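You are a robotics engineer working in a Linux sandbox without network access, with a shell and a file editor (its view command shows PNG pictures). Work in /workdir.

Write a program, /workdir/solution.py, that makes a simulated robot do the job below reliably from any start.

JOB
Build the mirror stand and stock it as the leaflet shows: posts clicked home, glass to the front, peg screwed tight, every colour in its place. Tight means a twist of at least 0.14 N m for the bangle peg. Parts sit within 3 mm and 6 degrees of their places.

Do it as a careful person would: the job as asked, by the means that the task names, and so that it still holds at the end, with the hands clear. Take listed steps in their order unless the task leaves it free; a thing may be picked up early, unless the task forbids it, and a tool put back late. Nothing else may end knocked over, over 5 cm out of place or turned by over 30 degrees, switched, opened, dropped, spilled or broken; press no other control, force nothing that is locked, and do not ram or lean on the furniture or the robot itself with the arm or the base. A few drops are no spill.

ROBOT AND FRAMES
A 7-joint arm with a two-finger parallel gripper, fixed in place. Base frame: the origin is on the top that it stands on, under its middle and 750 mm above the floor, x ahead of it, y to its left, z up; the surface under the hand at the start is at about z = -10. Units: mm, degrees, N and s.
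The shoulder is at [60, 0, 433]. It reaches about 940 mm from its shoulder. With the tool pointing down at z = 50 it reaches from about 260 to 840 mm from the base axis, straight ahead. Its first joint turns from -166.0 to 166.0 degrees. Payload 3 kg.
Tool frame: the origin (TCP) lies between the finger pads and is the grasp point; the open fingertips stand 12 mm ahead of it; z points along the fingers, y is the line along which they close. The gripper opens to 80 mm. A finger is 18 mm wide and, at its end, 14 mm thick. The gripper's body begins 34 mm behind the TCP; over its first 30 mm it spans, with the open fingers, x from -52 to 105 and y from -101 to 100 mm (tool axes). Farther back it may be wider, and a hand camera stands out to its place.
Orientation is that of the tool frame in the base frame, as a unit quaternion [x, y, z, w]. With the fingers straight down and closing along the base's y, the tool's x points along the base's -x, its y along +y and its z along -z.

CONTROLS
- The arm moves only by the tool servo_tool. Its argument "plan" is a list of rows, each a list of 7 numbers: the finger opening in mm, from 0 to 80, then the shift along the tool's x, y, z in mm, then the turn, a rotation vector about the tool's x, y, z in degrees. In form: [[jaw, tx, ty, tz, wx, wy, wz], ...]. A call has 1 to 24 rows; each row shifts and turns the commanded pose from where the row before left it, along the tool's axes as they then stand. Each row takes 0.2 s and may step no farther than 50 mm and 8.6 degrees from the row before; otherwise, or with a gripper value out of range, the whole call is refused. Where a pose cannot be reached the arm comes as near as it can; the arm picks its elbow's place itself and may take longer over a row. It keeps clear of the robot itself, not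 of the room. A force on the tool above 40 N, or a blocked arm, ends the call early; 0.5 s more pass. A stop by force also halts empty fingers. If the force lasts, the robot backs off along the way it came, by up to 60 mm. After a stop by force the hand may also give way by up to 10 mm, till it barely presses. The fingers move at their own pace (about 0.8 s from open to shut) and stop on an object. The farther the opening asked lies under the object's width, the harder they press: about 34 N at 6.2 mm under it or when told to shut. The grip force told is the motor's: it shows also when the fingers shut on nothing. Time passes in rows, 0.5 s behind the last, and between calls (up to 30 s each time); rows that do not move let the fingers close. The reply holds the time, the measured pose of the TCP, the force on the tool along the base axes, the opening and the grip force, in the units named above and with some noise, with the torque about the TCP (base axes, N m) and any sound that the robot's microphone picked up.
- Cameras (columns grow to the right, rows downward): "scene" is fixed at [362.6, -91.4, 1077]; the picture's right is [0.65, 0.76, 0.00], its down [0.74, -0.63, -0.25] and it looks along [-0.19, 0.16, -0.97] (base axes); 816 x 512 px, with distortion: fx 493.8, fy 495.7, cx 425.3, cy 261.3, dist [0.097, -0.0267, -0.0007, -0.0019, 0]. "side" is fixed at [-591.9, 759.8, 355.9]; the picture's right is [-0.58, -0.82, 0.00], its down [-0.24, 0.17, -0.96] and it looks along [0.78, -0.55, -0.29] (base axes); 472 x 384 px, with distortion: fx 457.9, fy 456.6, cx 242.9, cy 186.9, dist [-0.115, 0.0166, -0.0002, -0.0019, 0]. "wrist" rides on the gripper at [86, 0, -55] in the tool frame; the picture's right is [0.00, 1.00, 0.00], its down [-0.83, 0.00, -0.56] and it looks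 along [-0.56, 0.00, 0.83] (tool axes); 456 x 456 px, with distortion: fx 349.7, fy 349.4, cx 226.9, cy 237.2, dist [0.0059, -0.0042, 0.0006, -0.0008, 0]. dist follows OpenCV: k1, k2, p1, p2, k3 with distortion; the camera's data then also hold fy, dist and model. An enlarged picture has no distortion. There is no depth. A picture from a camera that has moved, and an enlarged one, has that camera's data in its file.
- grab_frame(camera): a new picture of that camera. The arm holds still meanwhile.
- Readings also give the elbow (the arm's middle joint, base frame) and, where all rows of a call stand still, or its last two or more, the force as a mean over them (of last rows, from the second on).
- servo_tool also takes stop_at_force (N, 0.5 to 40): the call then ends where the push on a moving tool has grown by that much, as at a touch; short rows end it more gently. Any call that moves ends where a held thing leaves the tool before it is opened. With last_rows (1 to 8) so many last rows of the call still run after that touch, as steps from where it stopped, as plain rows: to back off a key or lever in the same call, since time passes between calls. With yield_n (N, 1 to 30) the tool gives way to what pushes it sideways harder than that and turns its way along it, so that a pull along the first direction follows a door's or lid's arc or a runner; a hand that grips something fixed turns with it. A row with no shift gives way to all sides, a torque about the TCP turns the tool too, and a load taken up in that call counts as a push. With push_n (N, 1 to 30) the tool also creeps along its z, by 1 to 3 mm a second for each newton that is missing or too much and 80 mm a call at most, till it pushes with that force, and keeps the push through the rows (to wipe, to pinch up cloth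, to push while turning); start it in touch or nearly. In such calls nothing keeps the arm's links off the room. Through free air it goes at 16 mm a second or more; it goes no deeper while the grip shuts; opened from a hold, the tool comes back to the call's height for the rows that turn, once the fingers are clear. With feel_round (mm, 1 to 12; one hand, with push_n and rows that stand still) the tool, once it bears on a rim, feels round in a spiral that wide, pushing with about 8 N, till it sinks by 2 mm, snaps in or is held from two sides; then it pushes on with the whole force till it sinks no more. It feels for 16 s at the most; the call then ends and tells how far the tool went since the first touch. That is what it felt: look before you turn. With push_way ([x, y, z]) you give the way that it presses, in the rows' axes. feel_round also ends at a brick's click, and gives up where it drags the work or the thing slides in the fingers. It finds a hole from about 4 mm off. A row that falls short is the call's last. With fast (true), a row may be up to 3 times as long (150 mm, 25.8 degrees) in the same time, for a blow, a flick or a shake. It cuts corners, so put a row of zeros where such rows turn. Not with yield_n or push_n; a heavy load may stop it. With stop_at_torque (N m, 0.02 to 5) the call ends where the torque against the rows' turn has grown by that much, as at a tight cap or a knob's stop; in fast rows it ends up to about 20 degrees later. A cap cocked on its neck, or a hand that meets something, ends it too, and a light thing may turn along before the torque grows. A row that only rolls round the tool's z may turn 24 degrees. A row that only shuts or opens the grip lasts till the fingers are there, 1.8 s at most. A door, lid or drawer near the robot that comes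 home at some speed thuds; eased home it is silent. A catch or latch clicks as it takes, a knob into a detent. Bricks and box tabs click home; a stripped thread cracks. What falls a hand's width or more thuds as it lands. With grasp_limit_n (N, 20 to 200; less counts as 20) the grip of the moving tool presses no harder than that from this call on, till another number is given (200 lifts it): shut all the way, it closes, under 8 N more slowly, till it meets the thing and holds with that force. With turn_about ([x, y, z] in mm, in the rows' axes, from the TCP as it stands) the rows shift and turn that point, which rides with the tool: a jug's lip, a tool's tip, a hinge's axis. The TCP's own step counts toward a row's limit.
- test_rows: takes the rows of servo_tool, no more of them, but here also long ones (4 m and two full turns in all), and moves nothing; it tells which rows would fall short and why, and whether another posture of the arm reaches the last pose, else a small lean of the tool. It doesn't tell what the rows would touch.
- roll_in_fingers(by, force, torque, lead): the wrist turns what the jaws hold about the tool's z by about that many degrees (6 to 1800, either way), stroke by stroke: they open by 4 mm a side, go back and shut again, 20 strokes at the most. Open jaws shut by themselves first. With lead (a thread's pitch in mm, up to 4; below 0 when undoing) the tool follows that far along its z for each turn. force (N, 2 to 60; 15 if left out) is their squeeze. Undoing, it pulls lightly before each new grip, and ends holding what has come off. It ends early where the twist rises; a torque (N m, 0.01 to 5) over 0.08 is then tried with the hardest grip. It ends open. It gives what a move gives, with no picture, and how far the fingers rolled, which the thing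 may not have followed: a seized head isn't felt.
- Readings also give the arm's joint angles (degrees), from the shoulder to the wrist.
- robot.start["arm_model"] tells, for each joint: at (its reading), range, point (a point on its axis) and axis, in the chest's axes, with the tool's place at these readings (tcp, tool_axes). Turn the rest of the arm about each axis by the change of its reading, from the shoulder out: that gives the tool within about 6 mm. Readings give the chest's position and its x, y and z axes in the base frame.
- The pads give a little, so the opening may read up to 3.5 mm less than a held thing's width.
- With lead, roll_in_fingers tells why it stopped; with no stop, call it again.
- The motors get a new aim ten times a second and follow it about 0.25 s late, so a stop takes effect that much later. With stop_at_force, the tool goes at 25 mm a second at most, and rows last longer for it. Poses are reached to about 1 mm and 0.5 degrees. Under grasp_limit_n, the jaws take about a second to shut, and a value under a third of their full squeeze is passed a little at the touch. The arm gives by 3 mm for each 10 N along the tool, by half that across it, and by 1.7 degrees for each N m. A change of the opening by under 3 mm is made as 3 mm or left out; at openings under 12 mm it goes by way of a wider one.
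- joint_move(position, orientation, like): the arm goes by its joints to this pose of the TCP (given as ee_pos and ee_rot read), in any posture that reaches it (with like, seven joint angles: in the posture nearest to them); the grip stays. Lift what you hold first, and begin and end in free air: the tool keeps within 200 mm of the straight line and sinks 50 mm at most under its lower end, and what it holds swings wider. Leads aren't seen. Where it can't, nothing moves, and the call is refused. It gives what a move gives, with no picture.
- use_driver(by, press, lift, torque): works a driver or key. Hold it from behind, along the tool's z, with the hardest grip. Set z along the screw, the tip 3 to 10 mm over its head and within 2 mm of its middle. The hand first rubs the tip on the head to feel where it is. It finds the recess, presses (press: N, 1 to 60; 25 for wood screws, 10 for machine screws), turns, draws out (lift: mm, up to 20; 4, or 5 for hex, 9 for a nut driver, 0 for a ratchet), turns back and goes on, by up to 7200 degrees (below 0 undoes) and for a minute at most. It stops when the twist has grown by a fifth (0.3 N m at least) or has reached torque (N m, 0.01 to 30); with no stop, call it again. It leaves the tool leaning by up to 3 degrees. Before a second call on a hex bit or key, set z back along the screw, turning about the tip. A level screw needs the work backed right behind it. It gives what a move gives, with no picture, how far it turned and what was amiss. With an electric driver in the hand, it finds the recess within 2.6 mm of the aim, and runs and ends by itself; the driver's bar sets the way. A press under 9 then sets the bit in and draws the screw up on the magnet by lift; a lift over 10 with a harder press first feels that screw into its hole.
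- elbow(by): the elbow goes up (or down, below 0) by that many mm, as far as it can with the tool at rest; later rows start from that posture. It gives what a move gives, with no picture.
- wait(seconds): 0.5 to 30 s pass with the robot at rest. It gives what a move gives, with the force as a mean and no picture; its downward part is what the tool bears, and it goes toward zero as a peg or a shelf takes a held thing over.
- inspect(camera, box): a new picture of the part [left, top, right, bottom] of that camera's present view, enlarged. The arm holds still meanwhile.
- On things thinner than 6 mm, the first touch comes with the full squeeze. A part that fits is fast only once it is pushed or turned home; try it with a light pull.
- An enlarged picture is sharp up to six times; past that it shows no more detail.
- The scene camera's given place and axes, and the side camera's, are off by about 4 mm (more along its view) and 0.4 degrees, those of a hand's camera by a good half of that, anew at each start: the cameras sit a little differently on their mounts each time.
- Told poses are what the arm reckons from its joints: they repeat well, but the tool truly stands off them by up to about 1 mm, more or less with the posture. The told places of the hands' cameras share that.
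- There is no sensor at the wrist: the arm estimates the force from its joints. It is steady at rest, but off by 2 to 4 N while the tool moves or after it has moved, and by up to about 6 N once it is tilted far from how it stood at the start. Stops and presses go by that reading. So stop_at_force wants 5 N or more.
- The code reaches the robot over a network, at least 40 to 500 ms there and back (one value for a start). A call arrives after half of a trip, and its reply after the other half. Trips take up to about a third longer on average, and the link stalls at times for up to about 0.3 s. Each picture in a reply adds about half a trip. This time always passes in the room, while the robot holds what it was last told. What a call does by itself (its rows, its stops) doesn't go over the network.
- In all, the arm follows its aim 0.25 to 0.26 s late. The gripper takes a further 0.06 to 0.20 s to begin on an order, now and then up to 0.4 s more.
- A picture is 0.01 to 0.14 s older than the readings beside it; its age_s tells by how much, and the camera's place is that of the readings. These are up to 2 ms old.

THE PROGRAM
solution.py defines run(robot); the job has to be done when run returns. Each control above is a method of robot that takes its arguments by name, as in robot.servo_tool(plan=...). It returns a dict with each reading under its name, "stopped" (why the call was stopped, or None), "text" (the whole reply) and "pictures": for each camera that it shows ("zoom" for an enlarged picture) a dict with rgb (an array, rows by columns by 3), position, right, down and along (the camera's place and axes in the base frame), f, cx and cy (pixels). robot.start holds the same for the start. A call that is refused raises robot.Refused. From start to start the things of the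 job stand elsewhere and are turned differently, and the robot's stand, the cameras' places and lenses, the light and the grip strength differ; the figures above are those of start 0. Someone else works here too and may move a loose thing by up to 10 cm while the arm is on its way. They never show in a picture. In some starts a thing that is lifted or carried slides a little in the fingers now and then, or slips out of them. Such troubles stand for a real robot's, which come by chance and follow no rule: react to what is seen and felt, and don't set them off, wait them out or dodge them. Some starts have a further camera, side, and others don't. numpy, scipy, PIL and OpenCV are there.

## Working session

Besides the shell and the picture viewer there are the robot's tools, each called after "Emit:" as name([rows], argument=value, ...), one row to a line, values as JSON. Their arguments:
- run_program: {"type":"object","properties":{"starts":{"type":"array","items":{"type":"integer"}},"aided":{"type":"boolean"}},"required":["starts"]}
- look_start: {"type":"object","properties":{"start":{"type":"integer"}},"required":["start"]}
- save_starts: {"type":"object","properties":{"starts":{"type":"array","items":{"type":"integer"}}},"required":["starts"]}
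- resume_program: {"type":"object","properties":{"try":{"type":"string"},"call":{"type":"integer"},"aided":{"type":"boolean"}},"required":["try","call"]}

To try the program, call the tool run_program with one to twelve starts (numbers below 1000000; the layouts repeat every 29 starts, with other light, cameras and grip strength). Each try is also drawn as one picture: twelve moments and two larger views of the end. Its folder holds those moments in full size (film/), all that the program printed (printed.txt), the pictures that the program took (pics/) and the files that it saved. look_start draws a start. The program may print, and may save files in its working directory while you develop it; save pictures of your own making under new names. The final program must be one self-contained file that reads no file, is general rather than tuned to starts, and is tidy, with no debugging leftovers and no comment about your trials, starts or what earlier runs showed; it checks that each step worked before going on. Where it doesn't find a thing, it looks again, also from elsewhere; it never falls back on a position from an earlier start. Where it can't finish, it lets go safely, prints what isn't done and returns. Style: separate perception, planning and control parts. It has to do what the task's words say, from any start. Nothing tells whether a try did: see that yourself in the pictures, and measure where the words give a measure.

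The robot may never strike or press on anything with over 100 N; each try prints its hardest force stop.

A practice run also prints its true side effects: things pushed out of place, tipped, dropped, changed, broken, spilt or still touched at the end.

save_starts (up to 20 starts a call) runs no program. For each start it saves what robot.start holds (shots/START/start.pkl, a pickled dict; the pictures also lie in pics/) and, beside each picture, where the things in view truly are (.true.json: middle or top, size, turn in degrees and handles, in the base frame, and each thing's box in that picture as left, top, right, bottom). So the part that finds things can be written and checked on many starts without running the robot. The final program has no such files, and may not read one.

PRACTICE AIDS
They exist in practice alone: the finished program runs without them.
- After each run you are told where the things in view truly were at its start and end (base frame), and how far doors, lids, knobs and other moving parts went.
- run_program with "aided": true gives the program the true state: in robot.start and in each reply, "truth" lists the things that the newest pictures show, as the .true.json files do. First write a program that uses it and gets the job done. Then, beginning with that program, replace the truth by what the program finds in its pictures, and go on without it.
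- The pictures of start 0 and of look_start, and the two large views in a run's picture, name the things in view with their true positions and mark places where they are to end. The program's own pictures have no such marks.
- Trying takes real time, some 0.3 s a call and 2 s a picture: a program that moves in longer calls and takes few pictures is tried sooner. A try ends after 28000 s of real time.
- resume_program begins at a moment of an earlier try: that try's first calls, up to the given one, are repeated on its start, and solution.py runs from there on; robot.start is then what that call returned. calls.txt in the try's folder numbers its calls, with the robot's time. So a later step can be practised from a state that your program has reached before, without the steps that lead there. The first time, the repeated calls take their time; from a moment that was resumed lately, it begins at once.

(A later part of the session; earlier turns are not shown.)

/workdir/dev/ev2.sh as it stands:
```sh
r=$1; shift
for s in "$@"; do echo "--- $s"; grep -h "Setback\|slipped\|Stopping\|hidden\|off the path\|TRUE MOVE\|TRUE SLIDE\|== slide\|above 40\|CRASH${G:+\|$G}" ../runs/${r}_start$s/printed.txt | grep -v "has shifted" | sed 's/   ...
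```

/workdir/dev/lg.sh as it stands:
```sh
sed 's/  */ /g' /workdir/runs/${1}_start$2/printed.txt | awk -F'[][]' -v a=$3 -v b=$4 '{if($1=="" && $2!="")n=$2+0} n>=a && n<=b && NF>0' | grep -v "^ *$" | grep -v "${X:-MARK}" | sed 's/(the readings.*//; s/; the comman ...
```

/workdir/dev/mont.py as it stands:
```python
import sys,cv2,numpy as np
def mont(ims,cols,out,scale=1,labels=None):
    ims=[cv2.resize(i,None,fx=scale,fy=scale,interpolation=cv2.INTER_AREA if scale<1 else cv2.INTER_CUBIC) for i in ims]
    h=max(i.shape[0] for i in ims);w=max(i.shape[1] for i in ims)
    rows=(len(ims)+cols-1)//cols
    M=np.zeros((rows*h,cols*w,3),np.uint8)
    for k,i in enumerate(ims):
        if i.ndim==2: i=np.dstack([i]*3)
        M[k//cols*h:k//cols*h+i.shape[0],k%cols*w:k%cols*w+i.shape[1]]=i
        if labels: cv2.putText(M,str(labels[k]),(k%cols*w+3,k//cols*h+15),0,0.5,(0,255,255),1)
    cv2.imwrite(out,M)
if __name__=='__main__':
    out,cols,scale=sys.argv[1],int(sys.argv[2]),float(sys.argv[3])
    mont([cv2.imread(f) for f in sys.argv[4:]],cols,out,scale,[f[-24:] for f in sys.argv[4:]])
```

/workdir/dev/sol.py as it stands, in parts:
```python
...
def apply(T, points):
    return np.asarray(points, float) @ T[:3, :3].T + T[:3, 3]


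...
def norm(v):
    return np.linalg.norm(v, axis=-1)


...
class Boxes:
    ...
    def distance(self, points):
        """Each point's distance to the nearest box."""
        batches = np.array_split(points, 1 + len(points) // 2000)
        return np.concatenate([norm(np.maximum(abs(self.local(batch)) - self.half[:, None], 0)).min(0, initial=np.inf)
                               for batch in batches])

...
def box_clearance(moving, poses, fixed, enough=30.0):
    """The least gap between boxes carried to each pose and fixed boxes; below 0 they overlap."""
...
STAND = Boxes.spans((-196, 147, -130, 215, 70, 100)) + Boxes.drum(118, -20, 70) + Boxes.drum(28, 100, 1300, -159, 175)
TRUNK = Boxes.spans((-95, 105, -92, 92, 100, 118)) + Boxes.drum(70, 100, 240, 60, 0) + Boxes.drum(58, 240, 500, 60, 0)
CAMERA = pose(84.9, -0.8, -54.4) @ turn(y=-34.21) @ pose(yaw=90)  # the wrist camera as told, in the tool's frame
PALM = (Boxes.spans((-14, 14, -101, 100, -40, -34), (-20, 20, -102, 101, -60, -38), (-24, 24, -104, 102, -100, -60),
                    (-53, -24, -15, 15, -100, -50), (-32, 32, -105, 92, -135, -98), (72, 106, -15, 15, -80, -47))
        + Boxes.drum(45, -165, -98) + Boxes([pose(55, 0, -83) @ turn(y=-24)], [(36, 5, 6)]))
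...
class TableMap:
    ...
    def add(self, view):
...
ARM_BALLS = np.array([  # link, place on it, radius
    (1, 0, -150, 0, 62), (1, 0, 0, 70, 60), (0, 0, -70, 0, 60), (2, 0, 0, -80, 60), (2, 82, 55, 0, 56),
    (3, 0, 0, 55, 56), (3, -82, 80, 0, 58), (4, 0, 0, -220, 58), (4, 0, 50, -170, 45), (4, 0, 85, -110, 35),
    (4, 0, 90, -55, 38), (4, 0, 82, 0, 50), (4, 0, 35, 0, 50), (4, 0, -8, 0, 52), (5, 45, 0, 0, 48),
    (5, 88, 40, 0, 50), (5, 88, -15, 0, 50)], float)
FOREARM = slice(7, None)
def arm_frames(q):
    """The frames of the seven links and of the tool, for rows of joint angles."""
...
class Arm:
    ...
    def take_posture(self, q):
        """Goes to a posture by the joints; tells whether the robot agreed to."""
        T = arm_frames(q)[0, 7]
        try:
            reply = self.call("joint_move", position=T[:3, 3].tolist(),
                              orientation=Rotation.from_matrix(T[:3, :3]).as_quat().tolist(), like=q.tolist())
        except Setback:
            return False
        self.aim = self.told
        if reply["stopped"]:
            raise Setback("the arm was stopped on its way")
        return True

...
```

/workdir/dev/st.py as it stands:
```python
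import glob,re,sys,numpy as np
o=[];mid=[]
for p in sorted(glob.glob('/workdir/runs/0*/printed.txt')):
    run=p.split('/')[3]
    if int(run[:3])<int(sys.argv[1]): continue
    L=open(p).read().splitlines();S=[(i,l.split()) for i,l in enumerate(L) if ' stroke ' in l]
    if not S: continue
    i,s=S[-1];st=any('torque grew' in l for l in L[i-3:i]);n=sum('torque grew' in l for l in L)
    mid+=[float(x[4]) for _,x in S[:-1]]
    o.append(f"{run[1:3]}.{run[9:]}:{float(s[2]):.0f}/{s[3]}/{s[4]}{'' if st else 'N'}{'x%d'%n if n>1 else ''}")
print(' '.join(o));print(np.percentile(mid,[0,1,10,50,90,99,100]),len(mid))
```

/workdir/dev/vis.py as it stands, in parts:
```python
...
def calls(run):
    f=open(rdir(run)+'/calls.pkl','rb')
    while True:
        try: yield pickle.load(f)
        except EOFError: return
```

```bash
cd /workdir/dev; N=14 bash ev2.sh 059 230 231 232 233 234 235 236 237 238 239 240 241 | cut -c1-140; python3 st.py 59; grep "SLID AT" /workdir/runs/059*/printed.txt; a=$(grep -m1 "== purple" /workdir/runs/059_start237/printed.txt | sed 's/^\[\([0-9]*\)\].*/\1/'); bash lg.sh 059 237 $a $((a+75)) | cut -c1-200 | grep -v "relocate\|tray shift" | head -50
```

```text
--- 230
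--- 231
[605] == slide [464.52 7.11 5.75] [ 16.09 -13.5 0. ]
[616] TRUE MOVE black powder brush [513, 122, 17] [530, 108, 17] 85 tcp [533.6, 70.2, 33]
--- 232
[455] off the path [ 49.9 13.5 3.7 166.1 122. -1. -115.6]
[467] off the path [ 51.3 14.6 4.1 164.8 124. -1.2 -113.8]
[478] off the path [ 51.3 14.6 4.1 164.8 124. -1.2 -113.8]
[488] off the path [ 51.3 14.6 4.1 164.8 124. -1.2 -113.8]
[498] off the path [ 51.3 14.6 4.1 164.8 124. -1.2 -113.8]
Setback: the arm does not reach there
--- 233
[133] TRUE MOVE mirror [41, 478, 62] [51, 451, 83] 13 tcp [-76.8, 478.1, 167.1]
[133] TRUE MOVE top rail [-117, 382, 14] [-125, 387, 42] 13 tcp [-76.8, 478.1, 167.1]
[133] TRUE MOVE bangle peg [-8, 367, 26] [-17, 362, 37] 13 tcp [-76.8, 478.1, 167.1]
[136] TRUE SLIDE grooved post [-7.77 0.07 -0.49]
[136] TRUE MOVE mirror [51, 451, 83] [80, 456, 62] 3 tcp [217, 326.2, 174.6]
[136] TRUE MOVE top rail [-125, 387, 42] [-22, 321, 10] 2 tcp [217, 326.2, 174.6]
[136] TRUE MOVE bangle peg [-17, 362, 37] [88, 372, 26] 0 tcp [217, 326.2, 174.6]
Setback: the mirror is not where it was
--- 234
[105] TRUE MOVE bangle peg [250, 259, 23] [254, 260, 23] 90 tcp [269.3, 314.2, 129]
[295] TRUE SLIDE bangle peg [-1.15 2.42 -0.09]
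[316] TRUE SLIDE bangle peg [ 1.42 -0.48 2.19]
[319] TRUE SLIDE bangle peg [-1.81 -0.03 -2.8 ]
[411] TRUE MOVE black powder brush [408, -245, 15] [411, -221, 9] 85 tcp [214.7, -435.6, 68.3]
[654] off the path [-32.9 10.8 -1.7 166.5 -3. -9.1 -27.7]
Setback: the black powder brush is not where it was
--- 235
--- 236
[215] TRUE SLIDE top rail [ 1.09 -0.57 3.04]
[338] off the path [ 48.4 28.5 -36.8 166.6 119.4 19.3 -66.7]
[470] off the path [-36.2 -3.1 2.9 171.9 -4.2 -7.1 -91.7]
[474] off the path [-39.9 -15.2 10.5 169.2 -3.7 -7.2 -83.1]
[560] off the path [-51.7 7.1 11.5 173.6 10.1 -10. -99.4]
[706] == slide [ 315.84 -348.88 3.45] [-30. 0. 0.]
--- 237
[109] TRUE MOVE bangle peg [204, 328, 23] [207, 325, 23] 90 tcp [183.1, 392.8, 128.6]
Setback: the arm does not reach there
[655] off the path [ -10.8 16.5 7.6 158.6 164.9 -2.6 -170.9]
[664] off the path [ -11.2 16.4 7.8 158.7 164.8 -2.5 -170.9]
[674] off the path [ -11.2 16.4 7.8 158.7 164.8 -2.5 -170.9]
[684] off the path [ -11.2 16.4 7.8 158.7 164.8 -2.5 -170.9]
[694] off the path [ -11.2 16.4 7.8 158.7 164.8 -2.5 -170.9]
Setback: the arm does not reach there
[758] off the path [ 29.2 13.4 -16.1 167.2 124. 5.7 -112.7]
[764] off the path [ 29.2 13.4 -16.1 167.2 124. 5.7 -112.7]
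[770] off the path [ 29.2 13.4 -16.1 167.2 124. 5.7 -112.7]
[776] off the path [ 29.2 13.4 -16.1 167.2 124. 5.7 -112.7]
[782] off the path [ 29.2 13.4 -16.1 167.2 124. 5.7 -112.7]
Setback: the arm does not reach there
--- 238
[183] == slide [269.35 381.01 6.3 ] [21. 0. 0.]
[194] TRUE MOVE bangle peg [264, 311, 32] [285, 311, 32] 0 tcp [286.7, 381, 24.7]
[207] == slide [ 95.05 249.33 -0.91] [43.93 -9.77 0. ]
[218] TRUE MOVE top rail [95, 250, 6] [118, 245, 6] 0 tcp [3.2, 258.1, 17]
[219] TRUE MOVE top rail [118, 245, 6] [132, 242, 6] 0 tcp [16.7, 255.4, 16.9]
[373] off the path [ 18.8 10.8 -8.7 169.8 115.7 1.9 -105.1]
[379] off the path [ 29.7 13.8 -13. 167.8 117.2 3.5 -100.4]
[389] off the path [ 32.3 10.2 -9.7 170.7 109.3 1.7 -87.2]
[604] off the path [-27.6 15.8 24.7 162. 58.1 -9.7 -83. ]
--- 239
[261] off the path [-13.9 9.8 0.1 169.3 -4.3 0.6 -68.2]
--- 240
--- 241
[295] TRUE SLIDE bangle peg [ 1.76 -0.02 1.98]
[563] TRUE MOVE teal nail polish [353, -313, 35] [350, -317, 35] 0 tcp [390.4, -266.4, 165.3]
Setback: the arm was stopped on its way
The yellow nail polish has slipped out of the hand.
59.230:1081/0.4/0.33 59.231:1085/0.14/0.24 59.232:1081/0.57/0.43 59.233:1084/0.18/0.23x2 59.234:1086/0.2/0.28x2 59.235:1082/0.28/0.27x2 59.236:1088/0.27/0.26 59.237:1083/0.22/0.23 59.238:1089/0.22/0.28x2 59.239:1101/0.2/0.22x6 59.240:1087/0.12/0.23x2 59.241:1098/0.29/0.2x4
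[-0.2    -0.1462 -0.07    0.01    0.132   0.2454  0.25  ] 147
/workdir/runs/059_start241/printed.txt:[401] SLID AT LIFT 18.89
[629] == purple lipstick 0.22 1.8 lean 7.0 [-0.37 0. 52.98] h 0.0 [-65.02 30.7 5.93 161.91 -6.42 -6.56 38.64] [ 30.98 30.99 -2.04 157.8 120.81 4.93 -94.03]
[634] check purple lipstick 0.76 0.47 [ 0.27 -0.32 -0.02] [ 0.18 -0.02 -2.1 ]
[640] at grasp False [-0.22 0.56 0.42] [-0.08 0.08 0.11]
[641] grip 19.0 19 45.0 [-0.66 1.48 1.35]
[643] held 0.89 [ 0.06 -0.05 0.02] [-0.01 0.11 -0.01]
[655] off the path [ -10.8 16.5 7.6 158.6 164.9 -2.6 -170.9]
[655] carry True -0.15
[655] refused [ -6.53 15.06 8. 159.71 159.07 -2.92 -160.36] [ -10.8 16.5 7.6 158.6 164.9 -2.6 -170.9] it found no way there; nothing moved
[655] refused [ -7.93 16.84 7.43 158.65 161.2 -2.75 -164.48] [ -10.8 16.5 7.6 158.6 164.9 -2.6 -170.9] it found no way there; nothing moved
[655] refused [ -8.72 16.71 7.52 158.68 161.97 -2.67 -165.96] [ -10.8 16.5 7.6 158.6 164.9 -2.6 -170.9] it found no way there; nothing moved
[655] refused [ -9.5 16.57 7.6 158.71 162.73 -2.6 -167.44] [ -10.8 16.5 7.6 158.6 164.9 -2.6 -170.9] it found no way there; nothing moved
[656] refused [ -8.72 16.71 7.52 158.68 161.97 -2.67 -165.96] [ -11.2 16.4 7.8 158.7 164.8 -2.5 -170.9] it found no way there; nothing moved
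[657] refused [ -7.93 16.84 7.43 158.65 161.2 -2.75 -164.48] [ -11.2 16.4 7.8 158.7 164.8 -2.5 -170.9] it found no way there; nothing moved
[658] refused [ -6.53 15.06 8. 159.71 159.07 -2.92 -160.36] [ -11.2 16.4 7.8 158.7 164.8 -2.5 -170.9] it found no way there; nothing moved
[658] refused [ -6.84 16.02 7.68 159.17 159.75 -2.87 -161.68] [ -11.2 16.4 7.8 158.7 164.8 -2.5 -170.9] it found no way there; nothing moved
[658] refused [ -7.15 16.98 7.35 158.62 160.43 -2.82 -163. ] [ -11.2 16.4 7.8 158.7 164.8 -2.5 -170.9] it found no way there; nothing moved
[659] < servo_tool {'out of reach, approached as far as the arm can': "row 1 (row 1: the arm would meet the robot's body; short by 3.0 mm and 0.0 degrees)"} 
[659] offset [ 0.17 -5.26 1.75] [-0.2 -0.86 0.09]
[659] refused [ -6.84 16.02 7.68 159.17 159.75 -2.87 -161.68] [ -11.2 16.4 7.8 158.7 164.8 -2.5 -170.9] it found no way there; nothing moved
[660] < servo_tool {'out of reach, approached as far as the arm can': "row 1 (row 1: the arm would meet the robot's body; short by 6.0 mm and 1.0 degrees)"} 
[660] offset [ 0.13 -6.19 -1.43] [-0.27 -0.49 0.09]
[660] refused [ -6.53 15.06 8. 159.71 159.07 -2.92 -160.36] [ -11.2 16.4 7.8 158.7 164.8 -2.5 -170.9] it found no way there; nothing moved
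[661] < servo_tool {'out of reach, approached as far as the arm can': "row 1 (row 1: the arm would meet the robot's body; short by 8.0 mm and 0.0 degrees)"} 
[661] offset [ 0.13 -7.06 -4.57] [-0.34 -0.12 0.1 ]
[661] refused [ -3.71 11.45 9.32 162.02 154.1 -3.18 -151.19] [ -11.2 16.4 7.8 158.7 164.8 -2.5 -170.9] it found no way there; nothing moved
[661] refused [ -5.3 11.22 9.29 161.9 156.36 -3.11 -155.08] [ -11.2 16.4 7.8 158.7 164.8 -2.5 -170.9] it found no way there; nothing moved
[661] refused [ -5.92 13.14 8.64 160.81 157.71 -3.02 -157.72] [ -11.2 16.4 7.8 158.7 164.8 -2.5 -170.9] it found no way there; nothing moved
[661] refused [ -6.22 14.1 8.32 160.26 158.39 -2.97 -159.04] [ -11.2 16.4 7.8 158.7 164.8 -2.5 -170.9] it found no way there; nothing moved
[662] < servo_tool {'out of reach, approached as far as the arm can': "row 1 (row 1: the arm would meet the robot's body; short by 11.0 mm and 1.0 degrees)"} 
[662] offset [ 0.16 -7.89 -7.67] [-0.42 0.25 0.11]
[662] refused [ -5.92 13.14 8.64 160.81 157.71 -3.02 -157.72] [ -11.2 16.4 7.8 158.7 164.8 -2.5 -170.9] it found no way there; nothing moved
[663] < servo_tool {'out of reach, approached as far as the arm can': "row 1 (row 1: the arm would meet the robot's body; short by 14.0 mm and 1.0 degrees)"} 
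[663] offset [ 0.21 -8.67 -10.73] [-0.5 0.62 0.11]
[663] refused [ -5.3 11.22 9.29 161.9 156.36 -3.11 -155.08] [ -11.2 16.4 7.8 158.7 164.8 -2.5 -170.9] it found no way there; nothing moved
[663] refused [ -5.61 12.18 8.97 161.35 157.03 -3.06 -156.4 ] [ -11.2 16.4 7.8 158.7 164.8 -2.5 -170.9] it found no way there; nothing moved
[664] < servo_tool {'out of reach, approached as far as the arm can': "row 1 (row 1: the arm would meet the robot's body; short by 17.0 mm and 1.0 degrees)"} 
[664] offset [ 0.3 -9.39 -13.75] [-0.58 1. 0.12]
[664] off the path [ -11.2 16.4 7.8 158.7 164.8 -2.5 -170.9]
[664] carry True -0.15
[664] refused [ -6.83 14.96 8.12 159.81 159.01 -2.82 -160.38] [ -11.2 16.4 7.8 158.7 164.8 -2.5 -170.9] it found no way there; nothing moved
[664] refused [ -8.1 16.77 7.55 158.74 160.99 -2.67 -164.23] [ -11.2 16.4 7.8 158.7 164.8 -2.5 -170.9] it found no way there; nothing moved
[664] refused [ -9.41 16.56 7.71 158.78 162.25 -2.55 -166.64] [ -11.2 16.4 7.8 158.7 164.8 -2.5 -170.9] it found no way there; nothing moved
[664] refused [ -10.06 16.45 7.78 158.81 162.87 -2.49 -167.85] [ -11.2 16.4 7.8 158.7 164.8 -2.5 -170.9] it found no way there; nothing moved
[665] refused [ -9.41 16.56 7.71 158.78 162.25 -2.55 -166.64] [ -11.2 16.4 7.8 158.7 164.8 -2.5 -170.9] it found no way there; nothing moved
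[666] refused [ -8.1 16.77 7.55 158.74 160.99 -2.67 -164.23] [ -11.2 16.4 7.8 158.7 164.8 -2.5 -170.9] it found no way there; nothing moved
[666] refused [ -8.76 16.67 7.63 158.76 161.62 -2.61 -165.43] [ -11.2 16.4 7.8 158.7 164.8 -2.5 -170.9] it found no way there; nothing moved
[667] refused [ -8.1 16.77 7.55 158.74 160.99 -2.67 -164.23] [ -11.2 16.4 7.8 158.7 164.8 -2.5 -170.9] it found no way there; nothing moved
[668] refused [ -6.83 14.96 8.12 159.81 159.01 -2.82 -160.38] [ -11.2 16.4 7.8 158.7 164.8 -2.5 -170.9] it found no way there; nothing moved
[668] refused [ -7.14 15.92 7.8 159.26 159.69 -2.77 -161.7 ] [ -11.2 16.4 7.8 158.7 164.8 -2.5 -170.9] it found no way there; nothing moved
[668] refused [ -7.45 16.88 7.48 158.72 160.36 -2.72 -163.02] [ -11.2 16.4 7.8 158.7 164.8 -2.5 -170.9] it found no way there; nothing moved
```

```bash
cd /workdir/dev; X="MARK\|refused\|offset\|carry\|relocate\|tray shift\|sink\|above\|held\|board\|out of reach" bash lg.sh 059 237 480 1500 | cut -c1-210 | grep -v "at grasp\|grip\|check\|pressed" | awk '!s[substr($0,7)]++' | head -50
```

```text
[503] placed red lipstick True 0.82 0.42
[503] == pink lipstick 0.77 3.57 lean 0.0 [ 0. 0. 71.] h 17.0 [ -59.43 28.11 0.05 158.71 0. -6.8 -120.36] [ 53.46 22.57 -7.25 159.99 130.72 3.66 -86.11]
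[536] by joints [ 43.81 15.72 3.29 163.75 121.38 -1.05 -76.49] [ 45.4 15.6 1.6 163.6 123.6 -0.5 -78.9]
[547] placed pink lipstick True 2.25 1.63
[547] == orange lipstick 0.77 3.58 lean 0.0 [ 0. 0. 71.] h 17.0 [ -59.58 31.13 0. 145.83 0. 3.06 -145.3 ] [ 47.22 22.37 -8.91 161.2 134.5 4.74 -97.38]
[553] by joints [ -59.58 19.5 0. 149.62 0. 10.89 -145.3 ] [ -58.4 19.5 -0.9 149.6 1. 10.9 -145.7]
[586] by joints [ 39.09 15.41 0.02 164.58 126.66 -0.01 -89.3 ] [ 37.5 15.1 1.4 164.6 125.7 -0.6 -89. ]
[587] < test_rows {'would fall short': "row 1, 2, 3 (row 1: the arm would meet the robot's body; short by 9.0 mm and 0.0 degrees; no clear posture reaches the last pose from here; it does wi
Setback: the arm does not reach there
[608] by joints [ -59.1 27.63 -0.28 147.28 -0.01 5.09 -145.83] [ -59.1 27.8 -0.4 147.1 -1.1 5.2 -144.5]
[624] by joints [ 53.25 -31.71 -37.4 167.8 -28.75 37.99 -177.62] [ 53.4 -31.7 -37.6 167.7 -28.6 38. -177.9]
[629] == purple lipstick 0.22 1.8 lean 7.0 [-0.37 0. 52.98] h 0.0 [-65.02 30.7 5.93 161.91 -6.42 -6.56 38.64] [ 30.98 30.99 -2.04 157.8 120.81 4.93 -94.03]
[655] off the path [ -10.8 16.5 7.6 158.6 164.9 -2.6 -170.9]
[664] off the path [ -11.2 16.4 7.8 158.7 164.8 -2.5 -170.9]
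[694] by joints [ 11.95 19.6 17.48 167.18 97.03 -2.66 -70.19] [ -11.2 16.4 7.8 158.7 164.8 -2.5 -170.9]
[709] by joints [-67.78 26.4 8.23 163.53 -6.69 -3.65 40.6 ] [-65.7 26.5 13. 163. 19.9 -3.6 20.5]
[726] by joints [ 53.24 -31.63 -37.48 167.73 -28.74 37.97 -177.73] [ 53. -31.8 -37.3 167.9 -29.1 37.8 -177.6]
[731] == purple lipstick 0.23 5.77 lean 7.0 [-0.37 0. 52.98] h 0.0 [-66.15 30.75 6.74 161.92 -6.43 -6.45 40.99] [ 31.07 30.99 -2.08 157.83 120.98 4.97 -94.17]
[758] off the path [ 29.2 13.4 -16.1 167.2 124. 5.7 -112.7]
[782] by joints [ 12.08 19.62 17.41 167.13 97.49 -2.65 -70.6 ] [ 29.2 13.4 -16.1 167.2 124. 5.7 -112.7]
[807] == purple lipstick 0.56 9.01 lean 0.0 [ 0. 0. 53.] h 0.0 [-69.2 35.47 23.61 160.28 45.85 -18.44 90.92] [ 65.24 34.66 -26.99 161.78 130.99 19.99 -92.29]
[841] off the path [ 56.5 11. -30.4 168.2 131.9 4.3 -88.6]
[844] off the path [ 56.9 11. -30.6 168.3 132.2 4.3 -89.2]
[853] by joints [ 64.11 21.99 -27.65 166.76 122.49 11.89 -86.9 ] [ 56.9 11. -30.6 168.3 132.2 4.3 -89.2]
[879] == orange lipstick 0.78 9.82 lean 0.0 [ 0. 0. 71.] h 17.0 [ -58.9 31.14 -0.44 145.85 0. 2.94 -145.58] [ 47.1 22.37 -8.9 161.2 134.49 4.74 -97.8 ]
[908] by joints [ 38.96 15.41 0.03 164.57 126.64 -0.02 -89.72] [ 38. 15. 0.5 164.5 127.3 -0.4 -91.3]
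[928] by joints [ -59.05 27.64 -0.35 147.16 -0.01 5.21 -145.72] [ -58.5 27.6 -0.6 147.3 1.5 5.2 -146.6]
[944] by joints [ 53.23 -31.69 -37.42 167.79 -28.75 37.99 -177.66] [ 53.1 -31.7 -37.1 167.8 -29. 38. -177.1]
[949] == purple lipstick 1.34 12.86 lean 0.0 [ 0. 0. 71.] h 0.0 [ -67. 30.23 -2.45 149.28 -111.51 -1.64 -41.9 ] [ 41.07 26.76 -11.95 160.05 139.6 8.27 -111.61]
[953] by joints [ -20.83 27.55 -45.47 150.54 -114.75 -21.62 -30.8 ] [ -20.4 27.6 -45.8 150.5 -114.8 -21.7 -30.6]
[996] off the path [ 35.1 8.4 -9.9 167.7 130.6 -0.1 -114.4]
[1002] off the path [ 35.1 8.4 -9.9 167.7 130.6 -0.1 -114.4]
[1008] by joints [ 31.32 15.25 -1.51 165.07 129.7 0.51 -101.93] [ 35.1 8.4 -9.9 167.7 130.6 -0.1 -114.4]
[1017] TRUE MOVE black powder brush [385.0, -226.0, 17.0] [388.0, -218.0, 15.0] 85 tcp [233.9, -236.1, 74.5]
[1018] TRUE MOVE black powder brush [388.0, -218.0, 15.0] [389.0, -205.0, 13.0] 87 tcp [233.9, -236.1, 74.4]
[1032] == orange lipstick 1.02 14.95 lean 14.0 [-0. -0.73 70.91] h 17.0 [-64.61 31.58 3.91 138.45 13.91 22.26 19.37] [115.67 53.72 -62.16 167.27 95.53 58.19 -43.66]
[1060] by joints [121.18 50.75 -69.99 169.91 89.4 58.04 -40.67] [118.4 45. -69.5 170.1 87.1 52.2 -40.9]
[1071] placed orange lipstick True 1.46 1.07
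[1071] == purple lipstick 1.32 14.91 lean 0.0 [ 0. 0. 71.] h 17.0 [-41.07 30.09 3.5 149.58 109.92 -1.72 -53.2 ] [ 38.77 22.26 -9.64 161.87 136.57 5.29 -108.96]
[1081] by joints [-88.97 28.78 48.07 150.66 113.23 -22.82 -64.79] [-88.7 28.7 47.9 150.8 113. -22.8 -64.4]
[1094] < test_rows {'would fall short': "row 22, 23, 24 (row 22: the arm would meet the robot's body; short by 17.0 mm and 4.0 degrees; no clear posture reaches the last pose from here; it d
[1107] off the path [ 29.6 7.2 -4.7 167.5 133.3 -1.5 -103.1]
[1110] off the path [ 29.6 7.2 -4.6 167.5 133.3 -1.5 -103.1]
[1119] by joints [ 31.36 15.25 -1.49 165.07 129.45 0.5 -101.64] [ 29.6 7.2 -4.7 167.5 133.3 -1.5 -103.1]
[1143] == purple lipstick 1.31 18.84 lean 0.0 [ 0. 0. 71.] h 17.0 [-42.33 30.07 4.38 149.54 109.77 -1.98 -52.7 ] [ 38.77 22.25 -9.68 161.92 136.7 5.33 -109.17]
[1171] off the path [ 32.2 7. -7.4 167.8 133.4 -1. -103.5]
[1174] off the path [ 32.2 7.1 -7.3 167.7 133.4 -1.1 -103.3]
[1183] by joints [ 31.4 15.24 -1.59 165.1 129.63 0.54 -101.9 ] [ 32.2 7.1 -7.3 167.7 133.4 -1.1 -103.3]
[1196] by joints [-57.6 27.21 19. 152.94 99.55 -8.27 -44.7 ] [-53.6 26.8 15.3 153. 99.6 -6.5 -43.8]
ENDED 
```

```bash
cd /workdir/dev; cat parts/50_plan.py; sed -n '/^def plan_path/,$p' parts/52_plan2.py
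```

```text
# ====================================================================== planning

SHOULDER = np.array([60.0, 0.0, 433.0])
ARM_LINKS = ((0, 0, 0), (0, -90, 0), (0, 90, 316), (82.5, 90, 0), (-82.5, -90, 384), (0, 90, 0), (88, 90, 0))
JOINT_SIGN = np.array([1, 1, 1, -1, 1, -1, 1.0])
JOINT_ZERO = np.array([0, 0, 0, 0, 0, 180, 0.0])
JOINT_RANGE = np.array([(-164, 164), (-99, 99), (-164, 164), (6, 174), (-164, 164), (-33, 179), (-209, 119.0)])
STRAIGHT_ELBOW = 27.0
ARM_BALLS = np.array([  # link, place on it, radius
    (1, 0, -150, 0, 62), (1, 0, 0, 70, 60), (0, 0, -70, 0, 60), (2, 0, 0, -80, 60), (2, 82, 55, 0, 56),
    (3, 0, 0, 55, 56), (3, -82, 80, 0, 58), (4, 0, 0, -220, 58), (4, 0, 50, -170, 45), (4, 0, 85, -110, 35),
    (4, 0, 90, -55, 38), (4, 0, 82, 0, 50), (4, 0, 35, 0, 50), (4, 0, -8, 0, 52), (5, 45, 0, 0, 48),
    (5, 88, 40, 0, 50), (5, 88, -15, 0, 50)], float)
FOREARM = slice(7, None)


def arm_frames(q):
    """The frames of the seven links and of the tool, for rows of joint angles."""
    angle = np.radians(np.atleast_2d(q) * JOINT_SIGN + JOINT_ZERO)
    T, frames = pose(*SHOULDER), []
    spin = np.tile(np.eye(4), (len(angle), 1, 1))
    for (a, alpha, d), c, s in zip(ARM_LINKS, np.cos(angle).T, np.sin(angle).T):
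        spin[:, 0, 0], spin[:, 0, 1], spin[:, 1, 0], spin[:, 1, 1], spin[:, 2, 3] = c, -s, s, c, d
        T = T @ (pose(a) @ turn(x=alpha)) @ spin
        frames.append(T)
    return np.stack(frames + [T @ pose(0, 0, 207, 180)], 1)


def solve_joints(targets, seeds, steps=14):
    """Joint angles near the seeds that reach the tool poses; NaN where none are found."""
    q = np.array(np.broadcast_to(seeds, (len(targets), 7)), float)
    lost = np.isnan(q).any(1)
    q[lost] = JOINT_RANGE.mean(1)
    low, high = JOINT_RANGE[:, 0] + 0.5, JOINT_RANGE[:, 1] - 0.5
    low[3] = STRAIGHT_ELBOW + 8
    free = np.ones_like(q)
    for _ in range(steps):
        F = arm_frames(q)
        twist_left = Rotation.from_matrix(targets[:, :3, :3] @ F[:, 7, :3, :3].transpose(0, 2, 1)).as_rotvec()
        error = np.hstack([targets[:, :3, 3] - F[:, 7, :3, 3], 250 * twist_left])
        if norm(error).max() < 0.1:
            break
        axes = F[:, :7, :3, 2] * JOINT_SIGN[:, None]
        Jt = np.concatenate([np.cross(axes, F[:, 7:, :3, 3] - F[:, :7, :3, 3]), 250 * axes], 2)
        W = Jt * free[..., None]
        dq = np.degrees(W @ np.linalg.solve(Jt.transpose(0, 2, 1) @ W + 60 * np.eye(6), error[..., None]))[..., 0]
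        wanted = q + dq / np.maximum(abs(dq).max(1, keepdims=True) / 25, 1)
        q = np.clip(wanted, low, high)
        free = np.where(q == wanted, 1.0, 0.01)
    q[lost | (norm(error) > 0.5)] = np.nan
    return q


def all_postures(targets):
    """Postures for each tool pose, found by putting the wrist at many places round the tool's axis."""
    z = targets[:, None, :3, 2]
    back = SHOULDER - targets[:, None, :3, 3] + 207 * z
    outward = -unit(back - z * (back * z).sum(2, keepdims=True))
    angle = np.radians(np.tile(np.arange(-120, 121, 5.0), 2))[:, None]
    x6 = outward * np.cos(angle) + np.cross(z, outward) * np.sin(angle)
    R6 = np.stack(np.broadcast_arrays(x6, -z, np.cross(z, x6)), 3)
    vx, vy, vz = np.moveaxis(((back + 88 * x6)[:, :, None] @ R6)[:, :, 0], 2, 0)  # the shoulder, from the wrist
    x7 = (-targets[:, None, None, :3, 0] @ R6)[:, :, 0]
    upper, fore = np.hypot(316, 82.5), np.hypot(384, 82.5)
    with np.errstate(invalid="ignore"):
        bend = np.arccos((vx ** 2 + vy ** 2 + vz ** 2 - upper ** 2 - fore ** 2) / (2 * upper * fore))
        q4 = -bend - np.arctan2(82.5, 316) - np.arctan2(82.5, 384)
        along = -384 - 316 * np.cos(q4) + 82.5 * np.sin(q4)
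        q6 = np.arctan2(vx, vy) + np.repeat((1, -1), len(angle) // 2) * np.arccos(along / np.hypot(vx, vy))
    q5 = np.arctan2(vz, vx * np.cos(q6) - vy * np.sin(q6))
    wrist = Rotation.from_euler("YZY", np.nan_to_num(np.stack([-q4, q5, -q6], 2)).reshape(-1, 3)).as_matrix()
    R3 = R6 @ (wrist @ turn(x=90)[:3, :3]).transpose(0, 2, 1).reshape(R6.shape)
    q = np.concatenate([np.stack([np.arctan2(s * R3[..., 1, 2], s * R3[..., 0, 2]),
                                  s * np.arccos(np.clip(R3[..., 2, 2], -1, 1)),
                                  np.arctan2(s * R3[..., 2, 1], -s * R3[..., 2, 0]),
                                  q4, q5, q6, np.arctan2(x7[..., 2], x7[..., 0])], 2) for s in (1, -1)], 1)
    middle = JOINT_RANGE.mean(1)
    return middle + wrap((np.degrees(q) - JOINT_ZERO) * JOINT_SIGN - middle)


def posture_cost(q):
    """Grows as joints near their ends, the arm stretches or the elbow swings out."""
    room = np.minimum(q - JOINT_RANGE[:, 0], JOINT_RANGE[:, 1] - q)
    cost = (ramp(room, np.array([25, 20, 25, 8, 25, 20, 30]), 0) ** 2).sum(-1) * 2.5
    cost += 3 * ramp(q[..., 3] - STRAIGHT_ELBOW, 40, 5) ** 2 + (q[..., 2] / 90) ** 2 + (q[..., 4] / 150) ** 2
    return np.where((room > (3, 3, 3, 0.4, 3, 3, 5)).all(-1), cost, np.inf)


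def arm_clearance(q, obstacles):
    """The least gap of the links to the obstacles; gaps within the robot, which it minds itself, count fourfold."""
    q = np.atleast_2d(q)
    F = arm_frames(np.nan_to_num(q))
    links = F[:, ARM_BALLS[:, 0].astype(int)]
    balls = (links[..., :3, :3] @ ARM_BALLS[:, 1:4, None])[..., 0] + links[..., :3, 3]

    def gap(boxes, which):
        return (boxes.distance(balls[:, which].reshape(-1, 3)).reshape(len(q), -1) - ARM_BALLS[which, 4]).min(1)

    folded = norm(balls[:, :3, None] - balls[:, None, FOREARM]) - ARM_BALLS[:3, 4:] - ARM_BALLS[FOREARM, 4] - 18
    own = np.min([gap(STAND, slice(None)), gap(TRUNK, FOREARM), folded.min((1, 2)),
                  box_clearance(PALM, F[:, 7], STAND + TRUNK, 15.0)], 0)
    least = np.minimum(4 * own, gap(obstacles, FOREARM))
    return np.where(np.isnan(q).any(1), -1.0, least)


def postures(targets, obstacles, least_gap=6.0):
    """The best posture for each tool pose, and its cost (infinite where there is none)."""
    options = all_postures(np.asarray(targets).reshape(-1, 4, 4))
    plain = posture_cost(options)
    order = plain.argsort(1)
    rows = np.arange(len(options))
    best, cost = np.full((len(rows), 7), np.nan), np.full(len(rows), np.inf)
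    for rank in (0, 1, 2, 3, 5, 7, 10, 14, 19):
        k = np.flatnonzero(plain[rows, order[:, rank]] + 0.1 < cost)
        if not len(k):
            break
        q = options[k, order[k, rank]]
        gap = arm_clearance(q, obstacles)
        trial = np.where(gap > least_gap, plain[k, order[k, rank]] + 2 * ramp(gap, 45, least_gap) ** 2, np.inf)
        better = trial < cost[k]
        best[k[better]], cost[k[better]] = q[better], trial[better]
    return best, cost
def plan_path(world, start, goal, hand, load):
    """Joint angles from one posture to another that keep the arm, the hand and its load clear of everything."""
    obstacles = world.obstacles()
    corners = (hand + load).corners()

    def each_gap(path):
        tools = arm_frames(np.nan_to_num(path))[:, 7]
        pairs = itertools.product((hand, load), (obstacles, STAND + TRUNK))
        gaps = [box_clearance(moving, tools, fixed) for moving, fixed in pairs]
        return np.array(gaps + [arm_clearance(path, obstacles)])

    def gaps(path):
        return each_gap(path).min(0)

    def short_and_free(path):
        A, B = arm_frames(path[[0, -1]])[:, 7]
        return (len(path) < 8 and norm(apply(A, corners) - apply(B, corners)).max() < 40
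                and gaps(path).min() > min(10, *gaps(path[[0, -1]]) - 1))

    def passable(path):
        if short_and_free(path):
            return True
        tools = arm_frames(path)[:, 7]
        lowest = (tools[:, 2, :3] @ corners.T + tools[:, 2, 3:]).min()
        return lowest > world.table + ABOVE_LOOSE_THINGS and gaps(path[::4]).min() > ROOMY and gaps(path).min() > ROOMY

    if len(load.T) and not short_and_free(joint_line(start, goal)):
        path = plan_carry(world, start, goal, hand, load)
        if path is not None:
            return path
    if passable(joint_line(start, goal)):
        return joint_line(start, goal)
    ups, downs = [], []
    for new_ups, new_downs in zip(exits(start, each_gap), exits(goal, each_gap)):
        pairs = [*itertools.product(new_ups, downs + new_downs), *itertools.product(ups, new_downs)]
        for (_, up), (_, down) in sorted(pairs, key=lambda pair: pair[0][0] + pair[1][0]):
            across = joint_line(up[-1], down[-1])
            if passable(across):
                return np.vstack([up, across, down[::-1]])
        ups, downs = ups + new_ups, downs + new_downs
    path = wander([path for _, path in ups] or [start[None]], [path for _, path in downs] or [goal[None]], gaps)
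    log('wander', path is not None)
    return None if path is None else shortened(path, passable)


def comes_through(world, q, tools, planned):
    """Whether the arm, led by its tool alone, stays clear and ends in a posture about as good as the planned one."""
    path = [q]
    for tool in tools:
        path.append(solve_joints(tool[None], path[-1])[0])
    gaps = arm_clearance(np.array(path), world.obstacles())
    return gaps.min() > min(3, gaps[0] - 1) and posture_cost(path[-1]) < posture_cost(planned) + 1.2


def legs(world, path, load):
    """Splits a path into short swings by the joints and stretches where it is too tight for those."""
    tools = arm_frames(path)[:, 7]
    roomy = box_clearance(load, tools, world.obstacles() + STAND + TRUNK) > ROOMY

    def swings(a, b):
        share = np.append(0, np.cumsum(norm(np.diff(path[a:b + 1], axis=0))))[:, None]
        straight = arm_frames(path[a] + share / max(share[-1, 0], 1e-9) * (path[b] - path[a]))[:, 7]
        stray = abs((straight - tools[a:b + 1]) * (100, 100, 100, 1)).max()
        return roomy[a:b + 1].all() and stray < 6 and abs(path[b] - path[a]).max() < 42

    a = 0
    while a < len(path) - 1:
        b, swing = a + 1, swings(a, a + 1)
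        while b < len(path) - 1 and (swings(a, b + 1) if swing else not swings(b, b + 1)):
            b += 1
        yield path[a:b + 1], swing
        a = b


def plan_view(world, now, points, distance, earlier=(), slant=20.0, load=Boxes(), ignore=()):
    """A posture from which the wrist camera sees the points, unlike the earlier camera poses."""
    target = points.mean(0)
    obstacles = world.obstacles()
    options = [(tilt, d, pose(*target, yaw) @ DOWN @ turn(y=34 - tilt) @ CAMERA @ pose(z=-d))
               for yaw in range(0, 360, 20) for tilt in (-15, 0, 15, 30, 42) for d in distance * np.array([1, 1.3])]
    cameras = np.array([C for _, _, C in options])
    cameras[:, :3, 3] = target - cameras[:, :3, 2] * np.array([d for _, d, _ in options])[:, None]
    tools = cameras @ inv(CAMERA)
    q, cost = postures(tools, obstacles, 25.0)
    cost[box_clearance(PALM + finger_boxes(80) + load, tools, obstacles + STAND, 40.0) < 35] = np.inf
    cost += [abs(tilt - slant) / 25 + 3 * (d / distance - 1) for tilt, d, _ in options]
    blinds = world.obstacles(*ignore).grown(-1.0) + STAND + TRUNK
    for k in np.flatnonzero(np.isfinite(cost)):
        cost[k] += 5 * blinds.hide(points, cameras[k, :3, 3]).mean()
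        cost[k] += abs(q[k] - now).max() / 150 + world.mistrust(tools[k])
        cost[k] += sum(3 * ramp(norm(rotvec(inv(C) @ cameras[k])), 80, 0)
                       + 2 * ramp(angle_between(C[:3, 2], cameras[k, :3, 2]), 30, 0) for C in earlier)
    return q[cost.argmin()] if np.isfinite(cost.min()) else None
```

```bash
cd /workdir/dev; grep -n "^STAND\|^TRUNK\|^PALM\|^CAMERA" -A3 parts/*.py | cut -c1-170 | head -24; cat > sc.py <<'EOF'
from vis import *
free=[];hit=[]
for p in sorted(glob.glob('/workdir/runs/0*/calls.pkl')):
    run=p.split('/')[3].replace('_start','.')
    if int(run[:3])<20: continue
    for n,c,k,r in calls(run):
        if 'joint angles' not in r or c not in('servo_tool','joint_move'): continue
        t=str(r.get('out of reach, approached as far as the arm can',''))
        if 'body' in t or 'itself' in t:
            rows=t.split('(')[0].replace('row','').replace(',',' ').split()
            if int(rows[-1])==len(k['plan']): hit.append((run,n,r['joint angles'],t.split(':')[1].split(';')[0]))
        else: free.append(r['joint angles'])
pickle.dump((np.unique(np.round(free),axis=0),hit),open('/tmp/sc.pkl','wb'));print(len(free),len(hit))
EOF
python3 sc.py; cat > sc2.py <<'EOF'
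from vis import *
free,hit=pickle.load(open('/tmp/sc.pkl','rb'))
def parts(q):
    q=np.atleast_2d(q).astype(float);F=arm_frames(q);links=F[:,ARM_BALLS[:,0].astype(int)]
    balls=(links[...,:3,:3]@ARM_BALLS[:,1:4,None])[...,0]+links[...,:3,3]
    g=lambda b,w:(b.distance(balls[:,w].reshape(-1,3)).reshape(len(q),-1)-ARM_BALLS[w,4])
    fo=(norm(balls[:,:3,None]-balls[:,None,FOREARM])-ARM_BALLS[:3,4:]-ARM_BALLS[FOREARM,4]-18).reshape(len(q),-1)
    return g(STAND,slice(None)),g(TRUNK,FOREARM),fo,box_clearance(PALM,F[:,7],STAND+TRUNK,60.)[:,None]
H=[]
for h in hit:
    if not any(abs(np.array(h[2])-x[2]).max()<4 for x in H): H.append(h)
if __name__=='__main__':
  for run,n,q,t in H: print(run,n,np.round(q).astype(int),*[f'{a.min():.0f}:{a.argmin()}' for a in parts(q)],t[-12:])
  print(len(free),[np.percentile(a.min(1),[0,.1,1]).round() for a in parts(free)])
EOF
python3 sc2.py
```

```text
parts/20_kit.py:223:STAND = Boxes.spans((-196, 147, -130, 215, 70, 100)) + Boxes.drum(118, -20, 70) + Boxes.drum(28, 100, 1300, -159, 175)
parts/20_kit.py:224:TRUNK = Boxes.spans((-95, 105, -92, 92, 100, 118)) + Boxes.drum(70, 100, 240, 60, 0) + Boxes.drum(58, 240, 500, 60, 0)
parts/20_kit.py:225:CAMERA = pose(84.9, -0.8, -54.4) @ turn(y=-34.21) @ pose(yaw=90)  # the wrist camera as told, in the tool's frame
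parts/20_kit.py:226:PALM = (Boxes.spans((-14, 14, -101, 100, -40, -34), (-20, 20, -102, 101, -60, -38), (-24, 24, -104, 102, -100, -60),
parts/20_kit.py-227-                    (-53, -24, -15, 15, -100, -50), (-32, 32, -105, 92, -135, -98), (72, 106, -15, 15, -80, -47))
parts/20_kit.py-228-        + Boxes.drum(45, -165, -98) + Boxes([pose(55, 0, -83) @ turn(y=-24)], [(36, 5, 6)]))
parts/20_kit.py-229-
63466 203
027.17 412 [110  44 -61 172 113  40 -54] 77:3 71:6 30:28 32:0 robot's body
032.20 680 [ 14 -36  71 174  65  37  69] 5:6 94:6 17:16 60:0 robot's body
032.20 717 [ 15 -36  70 174  64  38 -50] 7:6 94:6 18:16 60:0 robot's body
032.20 754 [  6 -34  78 171  72  33 119] 5:6 105:0 29:16 60:0 robot's body
038.20 608 [  76   10  -19  167  132    3 -114] 131:1 81:8 34:28 30:0 robot's body
048.188 86 [ 59  -1  50 167   4  13 -77] -9:11 115:0 62:0 60:0 robot's body
049.206 494 [  87   12  -26  166  138    4 -118] 129:4 80:8 27:28 32:0 robot's body
049.216 189 [ -48   24   22  164 -126   10    5] 160:11 63:4 56:18 30:0 robot's body
050.220 604 [  96   12  -34  167  134    5 -100] 117:4 78:8 14:28 31:0 robot's body
050.222 177 [  55   25  -22  163  124   11 -103] 122:1 98:9 66:28 31:0 robot's body
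050.225 747 [ 32  60  28 127 -65 110  14] 74:16 186:4 156:0 7:0 robot's body
054.304 108 [118  -1  -9 167  -1  13 -73] -11:11 115:0 62:0 55:0 robot's body
059.232 446 [  50   14   -3  167  128    1 -133] 121:1 81:9 58:28 28:0 robot's body
059.232 451 [  50   14    4  166  122   -1 -116] 121:1 95:9 66:0 24:0 robot's body
059.236 337 [ 48  28 -37 167 119  19 -67] 121:1 88:9 41:28 31:0 robot's body
059.237 659 [ -11   16    8  159  165   -2 -171] 165:1 87:8 85:0 27:0 robot's body
059.237 758 [  29   13  -16  167  124    6 -113] 127:1 88:8 45:28 27:0 robot's body
059.237 839 [ 57  11 -30 168 132   4 -89] 122:1 76:8 14:28 24:0 robot's body
059.237 991 [  35    8  -10  168  131    0 -114] 124:1 80:8 41:28 24:0 robot's body
059.237 1105 [  30    7   -5  168  133   -2 -103] 127:1 78:8 46:28 23:0 robot's body
059.238 370 [  19   11   -9  170  116    2 -105] 134:1 86:8 50:28 17:0 robot's body
059.238 376 [  30   14  -13  168  117    4 -100] 127:1 96:8 54:28 29:0 robot's body
059.238 384 [ 32  10 -10 171 109   2 -87] 126:1 91:6 53:28 27:0 robot's body
059.238 392 [ 38  12 -11 170 111   2 -86] 123:1 97:6 53:28 28:0 robot's body
52301 [array([-14.,   2.,  20.]), array([ 3., 25., 47.]), array([-5.,  6., 29.]), array([-2.,  5., 13.])]
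```

```bash
cd /workdir/dev; cat > sc3.py <<'EOF'
from sc2 import *
g=np.array([(x,y,z) for x in np.linspace(-1,1,5) for y in np.linspace(-1,1,5) for z in np.linspace(-1,1,5)])
P=np.vstack([apply(T,g*h) for T,h in zip(PALM.T,PALM.half)])
def near(q):
    F=arm_frames(np.array(q,float))[0];p=apply(F[7],P);d=(STAND+TRUNK).distance(p);k=d.argmin()
    return d[k],P[k],p[k],F[7]
if __name__=='__main__':
  for run,n,q,t in H:
    d,a,b,T=near(q)
    if 12<d<40: print(run,n,round(d),a.round(),b.round(),'tcp',T[:3,3].round(),'cam',(T@CAMERA)[:3,3].round())
  c=parts(free)[3][:,0];sel=free[c<24];print(len(sel));seen=set()
  for q in sel:
    d,a,b,T=near(q);key=tuple(np.round(b/50))+tuple(np.round(a/80))
    if key not in seen and d<20 and b[0]>0: seen.add(key);print('free',round(d),a.round(),b.round())
EOF
python3 sc3.py | head -70
```

```text
027.17 412 32 [106. -15. -80.] [162.  23. 193.] tcp [270.  25. 114.] cam [185.  34. 168.]
038.20 608 30 [106. -15. -80.] [154.  46. 212.] tcp [230. 132. 143.] cam [163.  72. 189.]
049.206 494 33 [106. -15. -80.] [149.  56. 205.] tcp [224. 144. 138.] cam [157.  83. 182.]
049.216 189 30 [-24. 102. -60.] [160.  12. 157.] tcp [264.  -4.  97.] cam [271. -89. 151.]
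050.220 604 31 [106. -15. -80.] [134.  69. 208.] tcp [226. 141. 142.] cam [148.  94. 186.]
050.222 177 33 [106.  15. -47.] [163.  23. 140.] tcp [270.  33.  93.] cam [188.  13. 148.]
059.232 446 28 [106.  15. -47.] [158.   9. 174.] tcp [235.  83. 127.] cam [183.  16. 182.]
059.232 451 25 [106.  15. -47.] [150.  44. 178.] tcp [233. 111. 131.] cam [176.  48. 185.]
059.236 337 32 [106. -15. -47.] [162. -11. 144.] tcp [253. -66.  96.] cam [187. -13. 151.]
059.237 659 27 [106.  15. -80.] [157. -18. 202.] tcp [267. -27. 127.] cam [180. -33. 177.]
059.237 758 27 [106.  15. -80.] [157. -19. 203.] tcp [267. -28. 128.] cam [180. -33. 178.]
059.237 839 25 [106. -15. -80.] [155.  28. 212.] tcp [268.  13. 142.] cam [181.  35. 189.]
059.237 991 24 [106.  15. -80.] [154.  13. 220.] tcp [267.  16. 148.] cam [179.   1. 196.]
059.237 1105 23 [106. -15. -80.] [153.  12. 224.] tcp [266.  18. 153.] cam [177.  25. 200.]
059.238 370 18 [106.  15. -80.] [147. -33. 216.] tcp [254. -48. 136.] cam [168. -48. 190.]
059.238 376 29 [106.  15. -80.] [159. -10. 208.] tcp [265. -24. 129.] cam [180. -25. 182.]
059.238 384 27 [106.  15. -47.] [157.   6. 185.] tcp [263.  -8. 138.] cam [178. -10. 193.]
059.238 392 29 [106.  15. -47.] [159.  20. 182.] tcp [265.   6. 135.] cam [180.   5. 189.]
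1871
free 11 [  20. -102.  -38.] [  10. -141.   78.]
free 19 [  20. -102.  -38.] [  12. -149.   73.]
free 5 [  24. -104.  -60.] [  19. -135.   71.]
free 16 [-53. -15. -50.] [ 126. -146.   94.]
free 17 [ -24. -104.  -60.] [ 146. -145.  108.]
free 15 [ -20. -102.  -38.] [ 150. -145.   87.]
free 9 [106.  15. -47.] [ 138. -139.  104.]
free 20 [-53. -15. -50.] [ 123. -150.   98.]
free 13 [106. -15. -47.] [160. -84. 102.]
free 17 [ 20. 101. -38.] [ 158. -142.  106.]
free 19 [-14. 100. -34.] [ 120. -137.  118.]
free 18 [-20.  50. -38.] [ 165. -122.  102.]
free 16 [-24.  50. -70.] [ 154. -144.   97.]
free 12 [ 20. 101. -44.] [159. -97. 100.]
free 14 [106.  15. -47.] [160. -68. 104.]
free 11 [-20. 101. -38.] [158.   8.  93.]
free 16 [-24. 102. -60.] [163.  14.  80.]
free 20 [-24. 102. -60.] [167.  49.  84.]
free 19 [106. -15. -47.] [ 104. -147.  108.]
free 17 [ -20. -102.  -38.] [164.  22.  90.]
free 16 [ -24. -104.  -60.] [163.  20. 104.]
free 19 [-20. 101. -38.] [165. 176. 103.]
free 7 [-24. 102. -60.] [154. 180.  95.]
free 15 [  20. -102.  -38.] [ 143. -145.   70.]
free 13 [ -20. -102.  -38.] [160.  25.  86.]
free 17 [ 24. 102. -60.] [163. 174. 106.]
free 18 [  24. -104.  -60.] [165. 133. 105.]
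free 15 [106.  15. -47.] [159. 112. 108.]
free 14 [  24. -104.  -70.] [161. 109.  94.]
free 20 [ -24. -104.  -70.] [150.  20. 240.]
free 16 [  20. -102.  -38.] [163. 104.  90.]
free 17 [-53. -15. -62.] [164. 163.  93.]
free 11 [ 20. 101. -38.] [158. 114. 103.]
free 19 [ -24. -104.  -60.] [166. 215.  94.]
free 18 [ -20. -102.  -38.] [164. 218. 103.]
free 14 [ -20. -102.  -38.] [ 63. 229.  82.]
free 15 [ -20. -102.  -38.] [ 65. 227.  62.]
free 9 [ -20. -102.  -38.] [ 57. 223.  66.]
free 16 [106.  15. -64.] [146.  -6. 242.]
free 20 [106.  15. -47.] [167. 156.  91.]
free 19 [106.  15. -80.] [142. -43. 216.]
free 14 [  14. -101.  -34.] [ 72. 225. 110.]
free 14 [106.  15. -47.] [154.  65. 113.]
free 17 [ -32. -105. -135.] [163. 120. 107.]
free 17 [ -32. -105. -135.] [164. 125. 103.]
free 4 [-20. -51. -38.] [124. 219.  86.]
free 15 [-20. -51. -38.] [121. 230.  90.]
free 19 [ -16.   92. -126.] [162. 228.  69.]
free 5 [ -32.   92. -135.] [152. 149.  99.]
free 20 [-53. -15. -50.] [158. 222. 115.]
free 20 [106. -15. -80.] [150.   9. 223.]
```

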